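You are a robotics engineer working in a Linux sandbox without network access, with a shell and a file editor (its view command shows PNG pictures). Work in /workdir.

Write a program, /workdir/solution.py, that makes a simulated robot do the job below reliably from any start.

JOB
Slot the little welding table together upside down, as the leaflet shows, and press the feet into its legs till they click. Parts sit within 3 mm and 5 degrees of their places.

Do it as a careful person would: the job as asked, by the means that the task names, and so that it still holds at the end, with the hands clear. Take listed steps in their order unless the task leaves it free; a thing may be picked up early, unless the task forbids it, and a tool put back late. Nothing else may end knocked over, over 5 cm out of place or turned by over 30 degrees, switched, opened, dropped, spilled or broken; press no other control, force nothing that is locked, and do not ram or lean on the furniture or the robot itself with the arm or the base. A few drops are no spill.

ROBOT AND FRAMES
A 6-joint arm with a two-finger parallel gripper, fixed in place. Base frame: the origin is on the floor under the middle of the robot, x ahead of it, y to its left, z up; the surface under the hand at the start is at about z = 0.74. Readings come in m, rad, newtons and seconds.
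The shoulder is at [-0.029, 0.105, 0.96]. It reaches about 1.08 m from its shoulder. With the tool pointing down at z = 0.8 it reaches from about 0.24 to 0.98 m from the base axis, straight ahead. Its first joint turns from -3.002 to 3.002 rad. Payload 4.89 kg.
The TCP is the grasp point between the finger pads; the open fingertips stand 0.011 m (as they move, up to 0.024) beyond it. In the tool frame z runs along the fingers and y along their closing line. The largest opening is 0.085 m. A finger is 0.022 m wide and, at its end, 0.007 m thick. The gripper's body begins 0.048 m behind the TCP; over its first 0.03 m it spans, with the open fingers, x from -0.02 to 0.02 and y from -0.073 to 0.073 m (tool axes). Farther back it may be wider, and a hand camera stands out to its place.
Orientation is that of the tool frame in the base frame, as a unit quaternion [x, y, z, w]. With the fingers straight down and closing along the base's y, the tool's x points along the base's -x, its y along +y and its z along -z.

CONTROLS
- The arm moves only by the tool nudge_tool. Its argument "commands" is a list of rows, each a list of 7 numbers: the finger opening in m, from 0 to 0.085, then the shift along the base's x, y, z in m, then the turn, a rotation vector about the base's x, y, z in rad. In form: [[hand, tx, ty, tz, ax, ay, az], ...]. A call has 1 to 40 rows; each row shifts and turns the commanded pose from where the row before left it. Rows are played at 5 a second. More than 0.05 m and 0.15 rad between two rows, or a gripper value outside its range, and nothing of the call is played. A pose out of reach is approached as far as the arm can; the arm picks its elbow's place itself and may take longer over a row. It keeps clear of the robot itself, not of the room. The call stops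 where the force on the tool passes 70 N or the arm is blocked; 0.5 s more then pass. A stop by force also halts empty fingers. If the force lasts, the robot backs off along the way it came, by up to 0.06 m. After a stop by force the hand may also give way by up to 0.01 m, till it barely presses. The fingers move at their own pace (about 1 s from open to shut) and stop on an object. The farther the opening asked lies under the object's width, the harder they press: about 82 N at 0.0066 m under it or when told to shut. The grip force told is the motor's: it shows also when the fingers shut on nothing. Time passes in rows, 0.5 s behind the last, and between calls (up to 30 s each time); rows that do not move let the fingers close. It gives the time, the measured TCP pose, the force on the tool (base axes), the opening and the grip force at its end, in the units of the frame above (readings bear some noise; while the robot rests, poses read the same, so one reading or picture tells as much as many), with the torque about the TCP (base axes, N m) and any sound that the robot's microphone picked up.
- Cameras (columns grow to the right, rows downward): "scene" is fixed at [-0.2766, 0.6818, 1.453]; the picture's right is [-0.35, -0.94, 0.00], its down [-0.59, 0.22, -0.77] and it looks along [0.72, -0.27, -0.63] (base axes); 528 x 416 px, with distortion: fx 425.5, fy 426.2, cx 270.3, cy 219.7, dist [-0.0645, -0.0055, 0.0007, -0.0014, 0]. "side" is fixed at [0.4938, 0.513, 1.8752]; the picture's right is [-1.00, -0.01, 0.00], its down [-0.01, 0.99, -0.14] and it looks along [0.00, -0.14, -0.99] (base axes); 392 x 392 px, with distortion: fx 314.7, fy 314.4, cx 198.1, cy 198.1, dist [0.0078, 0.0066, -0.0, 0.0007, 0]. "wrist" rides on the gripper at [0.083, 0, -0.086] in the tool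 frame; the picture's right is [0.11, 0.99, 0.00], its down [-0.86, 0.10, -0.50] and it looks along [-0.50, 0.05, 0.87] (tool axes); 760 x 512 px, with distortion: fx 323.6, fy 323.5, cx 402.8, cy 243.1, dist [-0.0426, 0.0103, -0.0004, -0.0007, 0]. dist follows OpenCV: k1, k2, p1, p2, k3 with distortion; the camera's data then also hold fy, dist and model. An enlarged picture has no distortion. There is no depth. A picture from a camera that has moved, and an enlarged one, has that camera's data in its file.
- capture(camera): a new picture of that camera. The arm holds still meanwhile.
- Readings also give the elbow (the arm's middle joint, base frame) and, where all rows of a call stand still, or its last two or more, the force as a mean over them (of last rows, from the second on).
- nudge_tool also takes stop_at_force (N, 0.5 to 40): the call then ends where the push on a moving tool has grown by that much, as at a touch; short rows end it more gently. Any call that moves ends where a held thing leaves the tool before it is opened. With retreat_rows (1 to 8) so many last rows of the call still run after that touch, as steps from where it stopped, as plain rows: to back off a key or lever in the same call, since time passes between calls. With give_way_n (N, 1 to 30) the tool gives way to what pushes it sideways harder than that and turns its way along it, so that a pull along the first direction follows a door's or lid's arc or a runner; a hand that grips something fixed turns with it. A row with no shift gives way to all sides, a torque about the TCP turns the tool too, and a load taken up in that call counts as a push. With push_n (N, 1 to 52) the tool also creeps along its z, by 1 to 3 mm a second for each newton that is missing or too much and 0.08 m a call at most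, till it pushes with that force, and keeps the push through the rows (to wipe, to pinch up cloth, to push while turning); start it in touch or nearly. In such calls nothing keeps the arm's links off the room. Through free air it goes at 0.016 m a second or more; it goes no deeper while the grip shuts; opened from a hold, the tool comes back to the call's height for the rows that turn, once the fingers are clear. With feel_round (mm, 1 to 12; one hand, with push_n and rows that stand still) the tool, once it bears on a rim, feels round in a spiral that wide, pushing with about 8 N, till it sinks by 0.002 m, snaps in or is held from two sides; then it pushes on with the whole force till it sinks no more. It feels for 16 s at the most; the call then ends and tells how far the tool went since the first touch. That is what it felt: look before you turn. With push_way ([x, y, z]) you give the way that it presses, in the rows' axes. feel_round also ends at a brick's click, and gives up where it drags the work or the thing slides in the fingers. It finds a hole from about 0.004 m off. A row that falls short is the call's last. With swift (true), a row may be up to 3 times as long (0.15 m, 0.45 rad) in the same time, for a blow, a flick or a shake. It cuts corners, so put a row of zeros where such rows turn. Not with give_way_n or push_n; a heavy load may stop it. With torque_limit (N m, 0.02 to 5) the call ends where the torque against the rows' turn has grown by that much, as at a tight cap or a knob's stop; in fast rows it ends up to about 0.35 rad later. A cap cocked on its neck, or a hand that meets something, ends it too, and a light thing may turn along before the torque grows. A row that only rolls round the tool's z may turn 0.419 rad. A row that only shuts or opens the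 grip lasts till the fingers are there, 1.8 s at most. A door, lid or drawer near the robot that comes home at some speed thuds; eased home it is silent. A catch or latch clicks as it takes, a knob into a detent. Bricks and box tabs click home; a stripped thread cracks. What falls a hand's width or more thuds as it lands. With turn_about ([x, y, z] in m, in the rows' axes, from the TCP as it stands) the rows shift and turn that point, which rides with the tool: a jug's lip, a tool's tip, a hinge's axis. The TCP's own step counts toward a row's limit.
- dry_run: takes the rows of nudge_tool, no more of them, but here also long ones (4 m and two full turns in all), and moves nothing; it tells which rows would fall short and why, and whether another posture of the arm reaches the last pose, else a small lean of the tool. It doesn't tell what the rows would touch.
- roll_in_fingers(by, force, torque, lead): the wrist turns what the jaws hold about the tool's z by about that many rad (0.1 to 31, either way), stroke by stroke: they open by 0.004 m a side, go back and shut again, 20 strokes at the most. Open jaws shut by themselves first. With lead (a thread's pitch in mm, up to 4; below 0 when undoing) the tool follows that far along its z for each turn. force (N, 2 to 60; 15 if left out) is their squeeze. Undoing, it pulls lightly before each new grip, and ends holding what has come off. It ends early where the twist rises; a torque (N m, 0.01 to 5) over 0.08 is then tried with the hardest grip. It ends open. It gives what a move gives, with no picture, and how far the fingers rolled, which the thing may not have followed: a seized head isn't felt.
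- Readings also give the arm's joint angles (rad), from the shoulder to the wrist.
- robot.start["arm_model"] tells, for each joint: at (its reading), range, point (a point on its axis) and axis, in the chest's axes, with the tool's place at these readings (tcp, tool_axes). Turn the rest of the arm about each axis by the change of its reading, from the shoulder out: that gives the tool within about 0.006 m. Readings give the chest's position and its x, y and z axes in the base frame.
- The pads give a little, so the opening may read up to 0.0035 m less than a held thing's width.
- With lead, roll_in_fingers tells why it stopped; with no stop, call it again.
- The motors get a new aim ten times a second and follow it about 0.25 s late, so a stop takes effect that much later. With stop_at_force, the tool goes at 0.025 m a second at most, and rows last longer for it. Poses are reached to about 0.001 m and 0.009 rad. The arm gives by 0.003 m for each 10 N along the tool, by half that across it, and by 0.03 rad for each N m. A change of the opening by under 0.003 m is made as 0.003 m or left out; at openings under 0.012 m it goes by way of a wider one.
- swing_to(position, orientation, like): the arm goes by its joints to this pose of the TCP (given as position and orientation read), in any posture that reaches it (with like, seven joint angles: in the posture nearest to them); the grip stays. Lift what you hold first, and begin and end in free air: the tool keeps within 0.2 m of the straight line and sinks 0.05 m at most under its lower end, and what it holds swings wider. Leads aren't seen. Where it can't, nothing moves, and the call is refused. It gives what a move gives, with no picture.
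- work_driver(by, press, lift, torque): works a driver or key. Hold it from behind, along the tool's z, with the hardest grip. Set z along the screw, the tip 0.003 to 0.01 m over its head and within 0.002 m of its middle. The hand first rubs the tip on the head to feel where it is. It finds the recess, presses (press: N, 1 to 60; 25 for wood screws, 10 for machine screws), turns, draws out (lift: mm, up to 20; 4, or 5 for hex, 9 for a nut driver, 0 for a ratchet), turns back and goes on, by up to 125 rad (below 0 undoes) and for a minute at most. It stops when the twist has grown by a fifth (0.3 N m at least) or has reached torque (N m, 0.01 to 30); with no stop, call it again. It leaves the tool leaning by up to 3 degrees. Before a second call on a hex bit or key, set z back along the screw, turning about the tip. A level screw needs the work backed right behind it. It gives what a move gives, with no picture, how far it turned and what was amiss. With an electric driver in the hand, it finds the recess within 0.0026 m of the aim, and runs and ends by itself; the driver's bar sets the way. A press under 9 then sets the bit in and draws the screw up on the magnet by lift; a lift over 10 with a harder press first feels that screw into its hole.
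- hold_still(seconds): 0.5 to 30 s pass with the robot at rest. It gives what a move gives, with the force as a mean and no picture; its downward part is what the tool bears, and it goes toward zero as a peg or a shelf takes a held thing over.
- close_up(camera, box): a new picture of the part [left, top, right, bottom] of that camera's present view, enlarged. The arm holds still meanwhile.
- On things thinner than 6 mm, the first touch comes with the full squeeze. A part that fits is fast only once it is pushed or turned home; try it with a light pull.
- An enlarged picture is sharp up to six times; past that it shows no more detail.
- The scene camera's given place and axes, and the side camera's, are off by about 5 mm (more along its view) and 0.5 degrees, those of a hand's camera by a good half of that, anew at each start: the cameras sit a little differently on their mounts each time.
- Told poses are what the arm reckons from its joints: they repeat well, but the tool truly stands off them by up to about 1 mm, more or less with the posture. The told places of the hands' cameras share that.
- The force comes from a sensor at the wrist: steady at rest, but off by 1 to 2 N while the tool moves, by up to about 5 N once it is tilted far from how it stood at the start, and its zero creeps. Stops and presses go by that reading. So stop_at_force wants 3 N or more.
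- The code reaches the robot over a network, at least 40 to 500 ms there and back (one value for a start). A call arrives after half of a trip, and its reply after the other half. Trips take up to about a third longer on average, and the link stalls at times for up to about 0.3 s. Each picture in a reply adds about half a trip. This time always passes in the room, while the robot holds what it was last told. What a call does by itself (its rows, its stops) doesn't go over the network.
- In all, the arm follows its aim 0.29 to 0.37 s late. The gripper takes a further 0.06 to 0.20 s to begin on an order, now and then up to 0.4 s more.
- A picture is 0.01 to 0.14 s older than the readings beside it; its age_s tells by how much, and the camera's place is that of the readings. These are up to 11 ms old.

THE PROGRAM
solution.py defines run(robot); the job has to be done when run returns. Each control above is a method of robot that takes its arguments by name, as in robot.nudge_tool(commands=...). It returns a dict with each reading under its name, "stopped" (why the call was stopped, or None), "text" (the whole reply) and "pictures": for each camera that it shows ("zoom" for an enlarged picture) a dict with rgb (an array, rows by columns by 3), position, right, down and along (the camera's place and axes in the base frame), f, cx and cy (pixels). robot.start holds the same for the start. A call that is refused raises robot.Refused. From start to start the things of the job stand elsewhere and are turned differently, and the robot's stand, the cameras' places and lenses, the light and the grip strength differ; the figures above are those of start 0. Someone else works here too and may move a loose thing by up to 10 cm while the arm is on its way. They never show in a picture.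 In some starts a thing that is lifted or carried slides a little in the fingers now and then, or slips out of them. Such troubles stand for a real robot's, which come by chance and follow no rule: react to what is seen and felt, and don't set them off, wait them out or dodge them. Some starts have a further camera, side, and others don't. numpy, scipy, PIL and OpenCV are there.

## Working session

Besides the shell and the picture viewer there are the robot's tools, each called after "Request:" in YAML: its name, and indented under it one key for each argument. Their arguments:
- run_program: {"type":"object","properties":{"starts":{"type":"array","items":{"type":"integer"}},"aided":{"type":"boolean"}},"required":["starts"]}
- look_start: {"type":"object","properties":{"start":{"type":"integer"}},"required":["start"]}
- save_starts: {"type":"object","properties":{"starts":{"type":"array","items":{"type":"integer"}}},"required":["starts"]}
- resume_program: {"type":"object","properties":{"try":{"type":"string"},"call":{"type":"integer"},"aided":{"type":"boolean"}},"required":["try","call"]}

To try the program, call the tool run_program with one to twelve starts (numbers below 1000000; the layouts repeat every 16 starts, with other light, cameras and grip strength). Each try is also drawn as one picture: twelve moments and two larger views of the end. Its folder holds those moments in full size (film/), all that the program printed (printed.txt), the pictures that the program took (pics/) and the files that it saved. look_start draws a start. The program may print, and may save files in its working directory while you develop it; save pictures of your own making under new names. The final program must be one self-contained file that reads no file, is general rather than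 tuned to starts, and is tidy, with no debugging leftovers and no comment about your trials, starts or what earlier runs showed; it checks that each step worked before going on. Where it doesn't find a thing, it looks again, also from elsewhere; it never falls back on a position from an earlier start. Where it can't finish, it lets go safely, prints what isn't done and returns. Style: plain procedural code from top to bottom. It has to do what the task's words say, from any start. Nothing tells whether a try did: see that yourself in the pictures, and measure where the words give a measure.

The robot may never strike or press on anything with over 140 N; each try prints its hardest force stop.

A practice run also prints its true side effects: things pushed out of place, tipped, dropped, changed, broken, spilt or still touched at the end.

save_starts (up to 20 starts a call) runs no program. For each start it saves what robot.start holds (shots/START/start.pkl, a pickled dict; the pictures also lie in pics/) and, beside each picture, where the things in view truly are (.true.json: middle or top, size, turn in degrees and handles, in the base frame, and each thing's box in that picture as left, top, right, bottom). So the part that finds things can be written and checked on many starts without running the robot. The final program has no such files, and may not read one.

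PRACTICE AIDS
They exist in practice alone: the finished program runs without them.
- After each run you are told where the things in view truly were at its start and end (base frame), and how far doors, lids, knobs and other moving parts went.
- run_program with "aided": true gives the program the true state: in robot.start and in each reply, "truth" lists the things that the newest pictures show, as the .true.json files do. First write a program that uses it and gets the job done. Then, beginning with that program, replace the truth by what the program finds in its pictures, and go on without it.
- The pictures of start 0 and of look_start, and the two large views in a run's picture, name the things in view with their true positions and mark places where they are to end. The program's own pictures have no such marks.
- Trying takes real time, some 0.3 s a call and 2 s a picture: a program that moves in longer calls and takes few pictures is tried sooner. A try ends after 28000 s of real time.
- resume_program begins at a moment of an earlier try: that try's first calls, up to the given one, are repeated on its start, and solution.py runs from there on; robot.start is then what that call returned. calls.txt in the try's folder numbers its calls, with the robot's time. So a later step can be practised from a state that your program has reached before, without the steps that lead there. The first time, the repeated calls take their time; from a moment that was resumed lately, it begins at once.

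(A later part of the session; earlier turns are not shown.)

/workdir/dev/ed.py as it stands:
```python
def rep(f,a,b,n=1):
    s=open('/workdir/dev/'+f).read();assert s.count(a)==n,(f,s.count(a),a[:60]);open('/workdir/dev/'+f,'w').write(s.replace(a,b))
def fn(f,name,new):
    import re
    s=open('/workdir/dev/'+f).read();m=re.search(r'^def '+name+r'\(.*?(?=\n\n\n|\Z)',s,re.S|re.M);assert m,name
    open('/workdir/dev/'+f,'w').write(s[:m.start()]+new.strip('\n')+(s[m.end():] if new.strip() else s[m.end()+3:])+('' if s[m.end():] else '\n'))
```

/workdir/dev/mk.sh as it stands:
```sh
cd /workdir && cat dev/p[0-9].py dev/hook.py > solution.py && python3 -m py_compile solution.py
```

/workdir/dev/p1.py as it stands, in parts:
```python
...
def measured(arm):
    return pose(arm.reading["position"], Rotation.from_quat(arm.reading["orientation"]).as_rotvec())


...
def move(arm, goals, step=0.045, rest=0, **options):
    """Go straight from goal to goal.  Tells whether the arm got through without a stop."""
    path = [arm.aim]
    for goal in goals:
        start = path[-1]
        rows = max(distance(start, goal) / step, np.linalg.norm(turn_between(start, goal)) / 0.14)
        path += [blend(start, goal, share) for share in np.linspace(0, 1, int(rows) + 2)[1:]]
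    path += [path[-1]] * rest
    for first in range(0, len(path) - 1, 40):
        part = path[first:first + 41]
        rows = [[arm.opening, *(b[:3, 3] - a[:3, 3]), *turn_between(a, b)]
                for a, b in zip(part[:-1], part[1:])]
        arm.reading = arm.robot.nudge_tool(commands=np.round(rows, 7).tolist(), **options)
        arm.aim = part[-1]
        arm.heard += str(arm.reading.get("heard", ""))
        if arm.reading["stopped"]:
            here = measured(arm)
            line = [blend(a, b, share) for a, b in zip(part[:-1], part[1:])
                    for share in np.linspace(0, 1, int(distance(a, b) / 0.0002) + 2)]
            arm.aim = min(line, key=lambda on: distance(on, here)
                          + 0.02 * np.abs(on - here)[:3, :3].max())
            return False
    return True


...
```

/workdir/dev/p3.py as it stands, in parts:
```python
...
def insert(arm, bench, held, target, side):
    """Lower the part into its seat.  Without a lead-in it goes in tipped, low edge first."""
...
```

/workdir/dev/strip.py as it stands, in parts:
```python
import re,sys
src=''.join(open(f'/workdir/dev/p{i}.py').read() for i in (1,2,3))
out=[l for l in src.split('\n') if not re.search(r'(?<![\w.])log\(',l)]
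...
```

View /workdir/runs/039_start404/film.png

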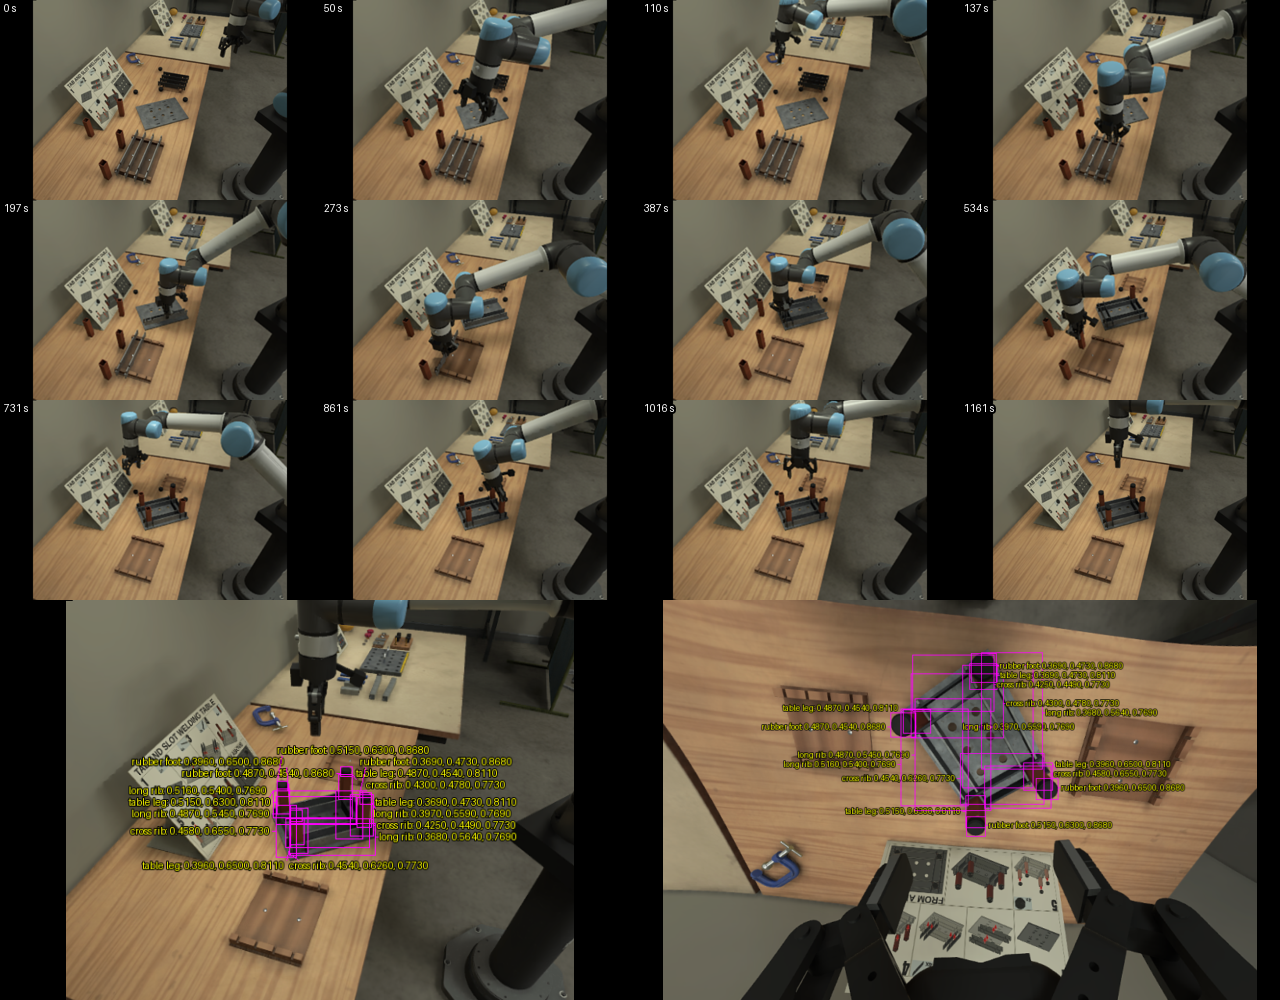

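```bash
cd /workdir; head -c 600 runs/039_start404/calls.txt; echo; for d in runs/039_*; do echo "$d left=$(grep -c 'left the tool' $d/calls.txt) snap=$(grep -c -i 'snap\|click' $d/calls.txt) thud=$(grep -c thud $d/calls.txt)"; done
```

```text
1 4.1 s nudge_tool
2 4.2 s capture
3 10.7 s nudge_tool
4 10.8 s close_up
5 15.8 s nudge_tool
6 15.9 s close_up
7 20.4 s nudge_tool
8 20.4 s close_up
9 24.9 s nudge_tool
10 25.0 s close_up
11 30.1 s nudge_tool
12 30.2 s capture
13 33.9 s nudge_tool
14 34.0 s capture
15 37.7 s nudge_tool
16 37.8 s capture
17 49.9 s nudge_tool
18 50.0 s close_up
19 53.5 s nudge_tool
20 53.5 s close_up
21 65.9 s nudge_tool
22 66.0 s close_up
23 69.5 s nudge_tool
24 69.6 s close_up
25 77.8 s nudge_tool
26 77.9 s close_up
27 81.0 s nudge_tool
28 81.1 s close_up
29 85.0 s nudge_tool
30 85.0 s close_up
31 88.4 s nudge
runs/039_start400 left=0 snap=0 thud=0
runs/039_start401 left=0 snap=0 thud=0
runs/039_start402 left=0 snap=0 thud=0
runs/039_start403 left=0 snap=0 thud=0
runs/039_start404 left=0 snap=0 thud=0
runs/039_start405 left=0 snap=0 thud=0
runs/039_start406 left=0 snap=0 thud=0
runs/039_start407 left=0 snap=0 thud=0
runs/039_start408 left=0 snap=0 thud=0
runs/039_start409 left=0 snap=0 thud=0
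runs/039_start410 left=0 snap=0 thud=0
runs/039_start411 left=0 snap=0 thud=0
```

```bash
cd /workdir; a=$(grep -n '^# -.* the plate\|^# -.* the bench' solution.py | head -1 | cut -d: -f1); b=$(grep -n '^# -.* picking' solution.py | cut -d: -f1); grep -n '^# ---' solution.py; sed -n "${a},${b}p" solution.py
```

```text
33:# ---------------------------------------------------------------- geometry
95:# ---------------------------------------------------------------- shapes
269:# ---------------------------------------------------------------- the arm
405:# ---------------------------------------------------------------- pictures
585:# ---------------------------------------------------------------- keeping clear
661:# ---------------------------------------------------------------- the plate
716:# ---------------------------------------------------------------- finding the parts
1050:# ---------------------------------------------------------------- picking
1359:# ---------------------------------------------------------------- fallen parts
1445:# ---------------------------------------------------------------- fitting
# ---------------------------------------------------------------- the plate

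def calibrate(arm, bench, views, reaches, height_doubt=0.01):
    """Fit the plate's pose, the kit's scale and the wrist camera's mount to the pictures."""
    spread = np.array([0.02, 0.02, height_doubt, 0.002, 0.002, 0.1, 0.05] + [0.004] * 3 + [0.006] * 3)
    level, scale = pose(bench.plate[:3, 3], UP * heading(bench.plate[:3, 0])), bench.scale

    def unpack(values):
        values = values * spread
        return level @ pose(values[:3], values[3:6]), scale + values[6], pose(values[7:10], values[10:])

    def errors(values):
        plate, size, mount = unpack(values)
        return np.concatenate([edge_errors(hits, hits.view.told @ mount, plate, size)
                               for hits in seen] + [2 * values])

    change = np.r_[np.zeros(7), arm.mount_error[:3, 3], turn_between(np.eye(4), arm.mount_error)] / spread
    for reach in reaches:
        seen = [find_edges(view, PLATE.edges, bench.plate, bench.scale, reach) for view in views]
        seen = [hits for hits in seen if hits]
        change = least_squares(errors, change, max_nfev=20).x
        bench.plate, bench.scale, arm.mount_error = unpack(change)
        for view in views:
            view.frame = view.told @ arm.mount_error
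    bench.height = bench.plate[2, 3] + PLATE.box[2, 0] * bench.scale
    return sum(hits.matched.sum() for hits in seen) / (len(PLATE.edges) * len(views))


def find_plate(arm, bench):
    """Search from where the scene camera points outwards, and calibrate on the plate."""
    scene = arm.robot.start["pictures"]["scene"]
    focus = scene["position"] + scene["along"] * (ROUGH_BENCH_HEIGHT - scene["position"][2]) / scene["along"][2]
    for swing in (0, 0.35, -0.35, 0.8, -0.8, 1.3, -1.3):
        bench.height, arm.mount_error = ROUGH_BENCH_HEIGHT, np.eye(4)
        centre = apply(spin(swing), focus) + 0.008 * UP
        travel(arm, bench, viewpoint(arm, bench, centre, 0.5))
        views = [photograph(arm)]
        matches = [(score, scale, frame) for scale in np.arange(0.86, 1.15, 0.02)
                   for score, frame in match_outline(views, PLATE.edges, scale, centre, 0.38,
                                                     np.arange(0, np.pi, 0.03), 0.0025, 1)]
        if not matches:
            continue
        _, bench.scale, bench.plate = max(matches, key=lambda match: match[0])
        if calibrate(arm, bench, views, (0.006, 0.004, 0, 0)) < 0.35:
            continue
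        for roll, slant in ((0, 0.45), (1.7, 0), (0, 0), (-1.7, 0)):
            travel(arm, bench, viewpoint(arm, bench, bench.plate[:3, 3], 0.28, roll, slant))
            views.append(photograph(arm, apply(bench.plate, corners(PLATE.box * bench.scale * 1.1))))
            matched = calibrate(arm, bench, views, (0.008, 0.005, 0.003, 0.002, 0, 0))
        if matched > 0.55:
            return views
    raise Trouble("the plate was not found")



# ---------------------------------------------------------------- finding the parts

def new_part(kind, frame, merit=1.0, fallen=False):
    """merit: how well it matched the pictures.  stuck_at: where it was pulled in vain."""
    return SimpleNamespace(kind=kind, frame=frame, merit=merit, fallen=fallen, stuck_at=[])


def sighting(bench, views, kind, frame, merit, fallen):
    """A part as the pictures suggest it.

    It counts less where one was gone after in vain before, and not at all where
    it could only be seen through the leaflet, which has parts printed on it.
    """
    doubts = sum(ghost.kind is kind and distance(ghost.frame, frame) < 0.01 for ghost in bench.ghosts)
    lines = [np.linspace(apply(frame, kind.box.mean(1)), view.frame[:3, 3], 100)[2:] for view in views]
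    printed = np.mean([gaps(line, bench.leaflet).min() == 0 for line in lines]) > 0.5
    return new_part(kind, frame, 0 if printed else merit - 0.1 * doubts, fallen)


def best_of(parts):
    return max(parts, key=lambda part: part.merit)


def leaflet_sides(views, sheet):
    """How clearly two side edges show in the plane of the sheet, and where."""
    across, up = np.meshgrid(np.linspace(-0.26, 0.26, 261), np.arange(0.01, 0.22, 0.002))
    strength = edge_field(views, apply(sheet, np.dstack([0 * up, across, up]))).real.mean(0)
    sides = [np.argmax(strength * (across[0] * sign > 0.16)) for sign in (-1, 1)]
    return strength[sides].sum(), across[0, sides]


def find_leaflet(arm, bench, views):
    """The box that the leaning leaflet fills, found by its lower edge behind the plate."""
    ahead = outward(arm, bench.plate[:3, 3])
    centre = np.r_[bench.plate[:2, 3], bench.height] + 0.19 * ahead
    line = np.array(edge((0, -200, 0), (0, 200, 0), 80, trim=0))
    yaws = heading(ahead) + np.arange(-0.6, 0.6, 0.01)
    for _, frame in match_outline(views, line, 1, centre, 0.42, yaws, 0.002, 100):
        if np.linalg.norm(frame[:3, 3] - centre) < 0.22:
            sheet = max((frame @ pose(turn=(0, lean, 0)) for lean in np.arange(0.3, 0.7, 0.02)),
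                        key=lambda sheet: leaflet_sides(views, sheet)[0])
            sides = leaflet_sides(views, sheet)[1] + (-0.005, 0.005)
            return [(sheet, np.array([(-0.005, 0.02), sides, (0, 0.78 * np.ptp(sides))]))]
    return []


def colour_at(views, points):
    pixels = [project(view.lens, view.frame, points) for view in views]
    colours = np.vstack([sample(view.image, at)[sample(view.free, at) > 0.99]
                         for view, at in zip(views, pixels)])
    return np.median(colours, axis=0) + 1 if len(colours) else np.ones(3)


def right_colour(bench, kind, colours):
    """Legs are redder than the plate, feet darker; ribs are bare metal."""
    colours = colours / bench.steel
    if kind is LEG:
        return colours[..., 0] > 1.35 * colours[..., 1]
    return colours.max(-1) < (0.75 if kind is FOOT else np.inf)


def refine(bench, views, kind, frame):
    if frame[2, 2] > 0.999:
        edges, spread = kind.edges, (0.003, 0.003, 0.001, 0, 0, 0.1)
    else:
        edges, spread = kind.body, (0.0004, 0.0004, 0.0004, 0.004, 0.004, 0.004)
    return fit_pose(views, edges, frame, bench.scale, np.array(spread), (0.003, 0.0015, 0))


def overlaps(bench, part, others, margin=0.005):
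    half = 0.9 * max(part.kind.box[0, 1] - 0.015, 0)
    spine = apply(part.frame, np.linspace((-half, 0, -0.01), (half, 0, -0.01), 9))
    return gaps(spine, boxes_of(bench, others)).min() < margin


def find_parts(bench, views, kind, centre, radius, least, rise=0.0):
    """Loose parts of a kind that stand near centre and match at least so well, the best first."""
    centre = np.r_[centre[:2], bench.height + (kind.top + rise) * bench.scale]
    outline = kind.edges[(kind.edges[:, :2, 2] > -0.004).all(1)]
    yaws = np.arange(0, 2 * np.pi / kind.symmetry, 0.0018 / kind.box[0, 1])
    candidates, parts = [], []
    for score, frame in match_outline(views, outline, bench.scale, centre, radius, yaws, 0.0012, 24):
        colour = colour_at(views, apply(frame, disc(0 * UP, 0.0115 * bench.scale)[:16:4]))
        if score > least - 0.2 and right_colour(bench, kind, colour):
            frame, matched = refine(bench, views, kind, frame)
            candidates.append(sighting(bench, views, kind, frame, (score + matched) / 2, rise > 0))
    others = bench.placed + [part for part in bench.loose if part.kind is not kind]
    for part in sorted(candidates, key=lambda part: -part.merit):
        level = abs(part.frame[2, 3] - centre[2]) < 0.0035
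        if part.merit > least and level and not overlaps(bench, part, parts + others, 0.012):
            parts.append(part)
    return parts


def masked(bench, view, kind):
    """The view with other colours left out, and the leaflet, the plate's rim and the known parts played down."""
    known, (length, width, height) = np.zeros(view.free.shape, np.uint8), PLATE.box * bench.scale
    rim = [[(x, x), width, height] for x in length] + [[length, (y, y), height] for y in width]
    boxes = boxes_of(bench, bench.loose + bench.placed) + [(bench.plate, np.array(box)) for box in rim]
    for frame, box in boxes + bench.leaflet:
        paint(known, view, apply(frame, corners(box + (-MM, MM))))
    likely = cv2.morphologyEx(np.uint8(right_colour(bench, kind, view.image)), cv2.MORPH_OPEN, np.ones((7, 7)))
    weight = cv2.dilate(likely, np.ones((11, 11))) * (1 - np.float32(0.4) * known)
    return SimpleNamespace(**{**vars(view), "free": view.free * weight})


def best_outline(views, fields, edges, frames):
    """Of many poses, the one whose edges fall best on those of the pictures, and its score."""
    scores = 0
    for view, field in zip(views, fields):
        owner, piece = np.nonzero(in_sight(edges, (inverse(frames) @ view.frame)[:, :3, 3]))
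        ends = edges[piece, :2] @ frames[owner, :3, :3].swapaxes(1, 2) + frames[owner, None, :3, 3]
        pixels = project(view.lens, view.frame, ends)
        along = (pixels[:, 1] - pixels[:, 0]) @ (1, 1j) + 1e-9
        column, row = np.clip(pixels.mean(1) + 0.5, 0, np.flip(field.shape) - 1).astype(int).T
        agreement = -(field[row, column] * along.conj() / along).real
        total, length = (np.bincount(owner, np.abs(along) * share, len(frames)) for share in (agreement, 1))
        scores = scores + total / (length + 1) / len(views)
    return scores.max(), frames[scores.argmax()]


def jittered(frame, spread, random):
    changes = random.normal(size=(250, 6)) * spread * (random.random((250, 6)) < 0.5)
    frames = np.tile(np.eye(4), (251, 1, 1))
    frames[1:, :3, :3], frames[1:, :3, 3] = Rotation.from_rotvec(changes[:, 3:]).as_matrix(), changes[:, :3]
    return frame @ frames


def lying_outlines(view, edges, centre, radius):
    """The level poses near centre, rolled anyhow about x, in which a part's outline matches best."""
    yaws, guesses = np.arange(0, np.pi, 0.003 / edges[:, :2, 0].max()), []
    for roll in np.arange(12) * np.pi / 6:
        rolled = moved_edges(pose(turn=(roll, 0, 0)), edges)
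        outline = rolled[in_sight(rolled, 10 * UP) & (np.abs(unit(rolled[:, 1] - rolled[:, 0])[:, 2]) < 0.9)]
        guesses += [(score, frame @ pose(-UP * outline[:, :2, 2].mean(), (roll, 0, 0)))
                    for score, frame in match_outline([view], outline, 1, centre, radius, yaws, 0.0016, 8)]
    return [frame for _, frame in sorted(guesses, key=lambda guess: -guess[0])[:60]]


def find_fallen(bench, views, kind, centre, radius):
    """The best match for a part that lies anyhow near centre.

    Its outlines in the first view give guesses; the other views tell their height and slope.
    The best of them is then tried in all other attitudes and in nearby places.
    """
    def fitted(frames):
        score, frame = best_outline(views, fields, edges, np.array(frames))
        for size in (1, 1, 0.5, 0.25):
            score, frame = best_outline(views, fields, edges, jittered(frame, size * spread, random))
        frame, matched = fit_pose(views, edges, frame, 1, spread, (0.002, 0.001, 0))
        possible = (apply(frame, edges[:, 0])[:, 2].min() > bench.height - 0.004
                    and all(np.median(gaps(apply(frame, spine), obstacles(bench))) > 0.0008 for spine in spines))
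        unlikely = is_rib(kind) and frame[2, 2] < -0.9
        return sighting(bench, views, kind, frame @ laid, possible * (score + matched) / 2 - 0.06 * unlikely, True)

    laid = pose(turn=(0, np.pi / 2 * (kind is LEG), 0)) @ pose(-kind.box.mean(1) * bench.scale)
    edges, half = moved_edges(laid, kind.body, bench.scale), np.ptp(kind.box, axis=1).max() / 2
    spread = np.array([0.002 + 0.04 * half, 0.0025, 0.0025, 0.25, 0.003 / half, 0.003 / half])
    spines = [np.linspace((-0.8 * half, 0, z), (0.8 * half, 0, z), 9)
              for z in ((-0.013, 0, 0.013) if is_rib(kind) else (0,))]
    heights = centre[2] + np.arange(-0.018, 0.045, 0.004)
    dips = np.arctan(np.linspace(-0.035, 0.035, 15) / max(half, 0.055))
    open_views = [masked(bench, view, kind) for view in views]
    fields = [edge_image(view.image, 1.5) * view.free for view in open_views]
    random, parts = np.random.default_rng(0), [new_part(kind, pose(centre), merit=0)]
    for guess in lying_outlines(open_views[0], edges, centre, radius):
        ray, hinge = views[0].frame[:3, 3] - guess[:3, 3], np.cross(UP, guess[:3, 0])
        parts.append(fitted([pose(ray / ray[2] * rise) @ turned_about(guess, guess[:3, 3], hinge * dip)
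                             for rise in heights - guess[2, 3] for dip in dips]))
    best = best_of(parts)
    if best.merit > 0.4:
        parts += [fitted([best.frame @ inverse(laid) @ pose(turn=turn)])
                  for turn in Rotation.create_group("I").as_rotvec()]
        for _ in range(30):
            parts.append(fitted(jittered(best_of(parts).frame @ inverse(laid), 2.5 * spread, random)[1:5]))
    return best_of(parts)


def remember(bench, parts):
    bench.loose = [part for part in bench.loose if not overlaps(bench, part, parts)] + parts


def forget(bench, part):
    bench.loose = [other for other in bench.loose if distance(other.frame, part.frame) > 0.005]


def dismiss(bench, part):
    """Forget a part that may not be real, and trust a new sighting there less."""
    forget(bench, part)
    bench.ghosts.append(part)


def missing(bench, kind):
    return 4 - sum(part.kind is kind for part in bench.loose + bench.placed)


def look_around(arm, bench, aside, beyond):
    """Wide pictures of the bench, so far to both sides of the plate and so far beyond it."""
    ahead, views = outward(arm, bench.plate[:3, 3]), []
    for side in (-1, 0, 1):
        target = bench.plate[:3, 3] + side * aside * np.cross(UP, ahead) + beyond * ahead
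        travel(arm, bench, viewpoint(arm, bench, target, 0.5 if side else 0.42))
        views.append(photograph(arm))
    return views


def look_closely(arm, bench, target, sides):
    """Enlarged pictures of a place, from sides that are given by roll and slant."""
    views = []
    for roll, slant in sides:
        travel(arm, bench, viewpoint(arm, bench, target, 0.33, roll, slant))
        views.append(photograph(arm, disc(target, 0.18)))
    return views


def confirm(arm, bench, guess):
    """Look closely at where a part seems to stand, and note all of its kind that stand there."""
    views = look_closely(arm, bench, guess.frame[:3, 3], ((-0.5, 0.25), (0.5, 0)))
    remember(bench, find_parts(bench, views, guess.kind, guess.frame[:3, 3], 0.2, 0.7))


def survey(arm, bench, kinds):
    """Look over the whole bench for standing parts of these kinds."""
    for aside, beyond in ((0.3, 0.03), (0.18, -0.12), (0.42, 0.1)):
        wide = look_around(arm, bench, aside, beyond)
        bench.leaflet = bench.leaflet or find_leaflet(arm, bench, wide)
        for kind in kinds:
            for guess in find_parts(bench, wide, kind, bench.plate[:3, 3], 0.7, 0.45)[:8]:
                if missing(bench, kind) > 0 and not overlaps(bench, guess, bench.loose):
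                    confirm(arm, bench, guess)
        if all(missing(bench, kind) <= 0 for kind in kinds):
            break


def follow_plate(arm, bench):
    """The plate lies loose: see whether it has been pushed, with all that is on it."""
    centre, yaws = bench.plate[:3, 3], heading(bench.plate[:3, 0]) + np.arange(-0.6, 0.6, 0.01)
    views = look_closely(arm, bench, centre, ((-1.5, 0), (1.5, 0)))
    matches = match_outline(views, PLATE.edges, bench.scale, centre, 0.28, yaws, 0.0015, 5)
    spread = np.array([0.003, 0.003, 0, 0, 0, 0.03])
    frame, matched = max((fit_pose(views, PLATE.body, guess, bench.scale, spread, (0.003, 0.0015, 0))
                          for _, guess in [(1, bench.plate)] + matches), key=lambda fit: fit[1])
    outline = corners(PLATE.box)
    if matched > 0.4 and np.abs(apply(frame, outline) - apply(bench.plate, outline)).max() > 0.0012:
        for part in bench.placed:
            part.frame = frame @ inverse(bench.plate) @ part.frame
        bench.plate = frame


def both_ends(bench, frame):
    return [frame, frame @ pose(UP * LEG.box[2, 0] * bench.scale, (np.pi, 0, 0))]


def squareness(bench, tool, camera, end):
    """How squarely a camera sees the end of a leg; 0 if it is hidden or too slanted."""
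    sight = unit(camera[:3, 3] - end[:3, 3])
    boxes = obstacles(bench) + [(tool, box) for box in hand_boxes(WIDE_OPEN)[:10]]
    line = np.linspace(end[:3, 3] + 0.03 * sight, camera[:3, 3], 40)
    clear = gaps(line, boxes).min() > 0.008 and sight @ camera[:3, 2] < -0.83
    return clear * max(sight @ end[:3, 2] - 0.3, 0)


def open_end(bench, views, frame):
    """A leg's frame at its open end, where the bore shows dark within the rim."""
    def openness(view, end):
        inside = ground_grid(0 * UP, 0.008, 0.002).reshape(-1, 3) + (MM, MM, 0)
        bore, rim = (sample(view.image, project(view.lens, view.frame, apply(end, points * bench.scale)))[:, 0] + 5
                     for points in (inside, disc(0 * UP, 0.0115)[:16:4]))
        return squareness(bench, view.tool, view.frame, end) * (0.6 - np.percentile(bore, 15) / np.median(rim))

    return max(both_ends(bench, frame), key=lambda end: sum(openness(view, end) for view in views))


def look_at_ends(arm, bench, leg):
    """Find out which way round a fallen leg lies, as only one of its ends takes a foot."""
    views = []
    for end in both_ends(bench, leg.frame):
        tools = [viewpoint(arm, bench, end[:3, 3] + end[:3, 2] * (length, length, 0), 0.22, roll, slant)
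                 for length, roll, slant in product((0, 0.07, 0.14), np.arange(-2.4, 2.5, 0.8), (0, 0.5, -0.4))]
        travel(arm, bench, max(tools, key=lambda tool: min(squareness(bench, tool, tool @ arm.mount, end), 0.35)))
        views.append(photograph(arm, disc(end[:3, 3], 0.04)))
    leg.frame = open_end(bench, views, leg.frame)


def middle_of(bench, part):
    return apply(part.frame, part.kind.box.mean(1) * bench.scale)


def search_at(arm, bench, kind, place, level=0.02):
    """Look for a missing part near a place; a faint match off to the side gets a second look."""
    guesses = []
    while missing(bench, kind) > 0 and len(guesses) < 2:
        target = np.r_[place[:2], bench.height + level]
        views = look_closely(arm, bench, target, ((0, 0), (-1.5, 0.3), (1.5, -0.3)))
        for rise in (0, 0.007, 0.04)[:3 if kind is LEG else 1]:
            if missing(bench, kind) > 0:
                remember(bench, find_parts(bench, views, kind, target, 0.2, 0.76, rise))
        if missing(bench, kind) > 0:
            guesses.append(find_fallen(bench, views, kind, target, 0.2))
            place = middle_of(bench, guesses[-1])
            if guesses[-1].merit > kind.likeness:
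                bench.loose.append(guesses[-1])
            if guesses[-1].merit < 0.5 or np.hypot(*(place - target)[:2]) < 0.04:
                break
    return guesses


def spread_out(places, spacing):
    kept = []
    for place in places:
        if all(np.hypot(*(place - other)[:2]) > spacing for other in kept):
            kept.append(place)
    return kept


def search(arm, bench, kind):
    """Find a part that was moved or has fallen: first where such parts were last, then all over."""
    places, guesses = spread_out([place for lost, place in bench.trail[::-1] if lost is kind], 0.08), []
    for place in places:
        guesses += search_at(arm, bench, kind, place)
    if kind is FOOT:
        guesses += search_at(arm, bench, kind, bench.plate[:3, 3], LEG.top * bench.scale + 0.01)
    if missing(bench, kind) > 0:
        survey(arm, bench, [kind])
    around = [spot for place in places[:1] for spot in disc(place, 0.2)[::3]]
    for place in spread_out(around + [bench.plate[:3, 3]] + bench.spots, 0.13):
        guesses += search_at(arm, bench, kind, place)
    if missing(bench, kind) > 0 and best_of(guesses).merit > kind.likeness - 0.13:
        bench.loose.append(best_of(guesses))
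    for part in bench.loose:
        if part.kind is LEG and part.fallen:
            look_at_ends(arm, bench, part)


# ---------------------------------------------------------------- picking
```

```bash
cd /workdir; cat dev/strip.py; cat > /tmp/e.py <<'E'
import sys; sys.path.insert(0,'/workdir/dev')
from ed import *
rep('p1.py','''        if arm.reading["stopped"]:
            here = measured(arm)
''','''        if arm.reading["stopped"]:
            if "left the tool" in arm.reading["stopped"]:
                print("A part slipped out of the fingers.")
            here = measured(arm)
''')
s=open('/workdir/dev/p1.py').read().rstrip('\n')+'\n'; open('/workdir/dev/p1.py','w').write(s)
E
python3 /tmp/e.py; head -c 100 dev/p2.py | od -c | head -2; tail -c 60 dev/p1.py | od -c | tail -3; sh dev/mk.sh && echo built
```

```text
import re,sys
src=''.join(open(f'/workdir/dev/p{i}.py').read() for i in (1,2,3))
out=[l for l in src.split('\n') if not re.search(r'(?<![\w.])log\(',l)]
txt='\n'.join(out)
open(sys.argv[1] if len(sys.argv)>1 else '/workdir/solution.py','w').write(txt)
compile(txt,'s','exec')
print(len(out),'lines; longest',max(map(len,out)),'semicolons',[l for l in out if ';' in l and '"""' not in l and not l.lstrip().startswith('#')][:5])
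0000000  \n  \n   #       -   -   -   -   -   -   -   -   -   -   -   -
0000020   -   -   -   -   -   -   -   -   -   -   -   -   -   -   -   -
0000040   (   "   t   h   e       p   l   a   t   e       w   a   s    
0000060   n   o   t       f   o   u   n   d   "   )  \n
0000074
built
```

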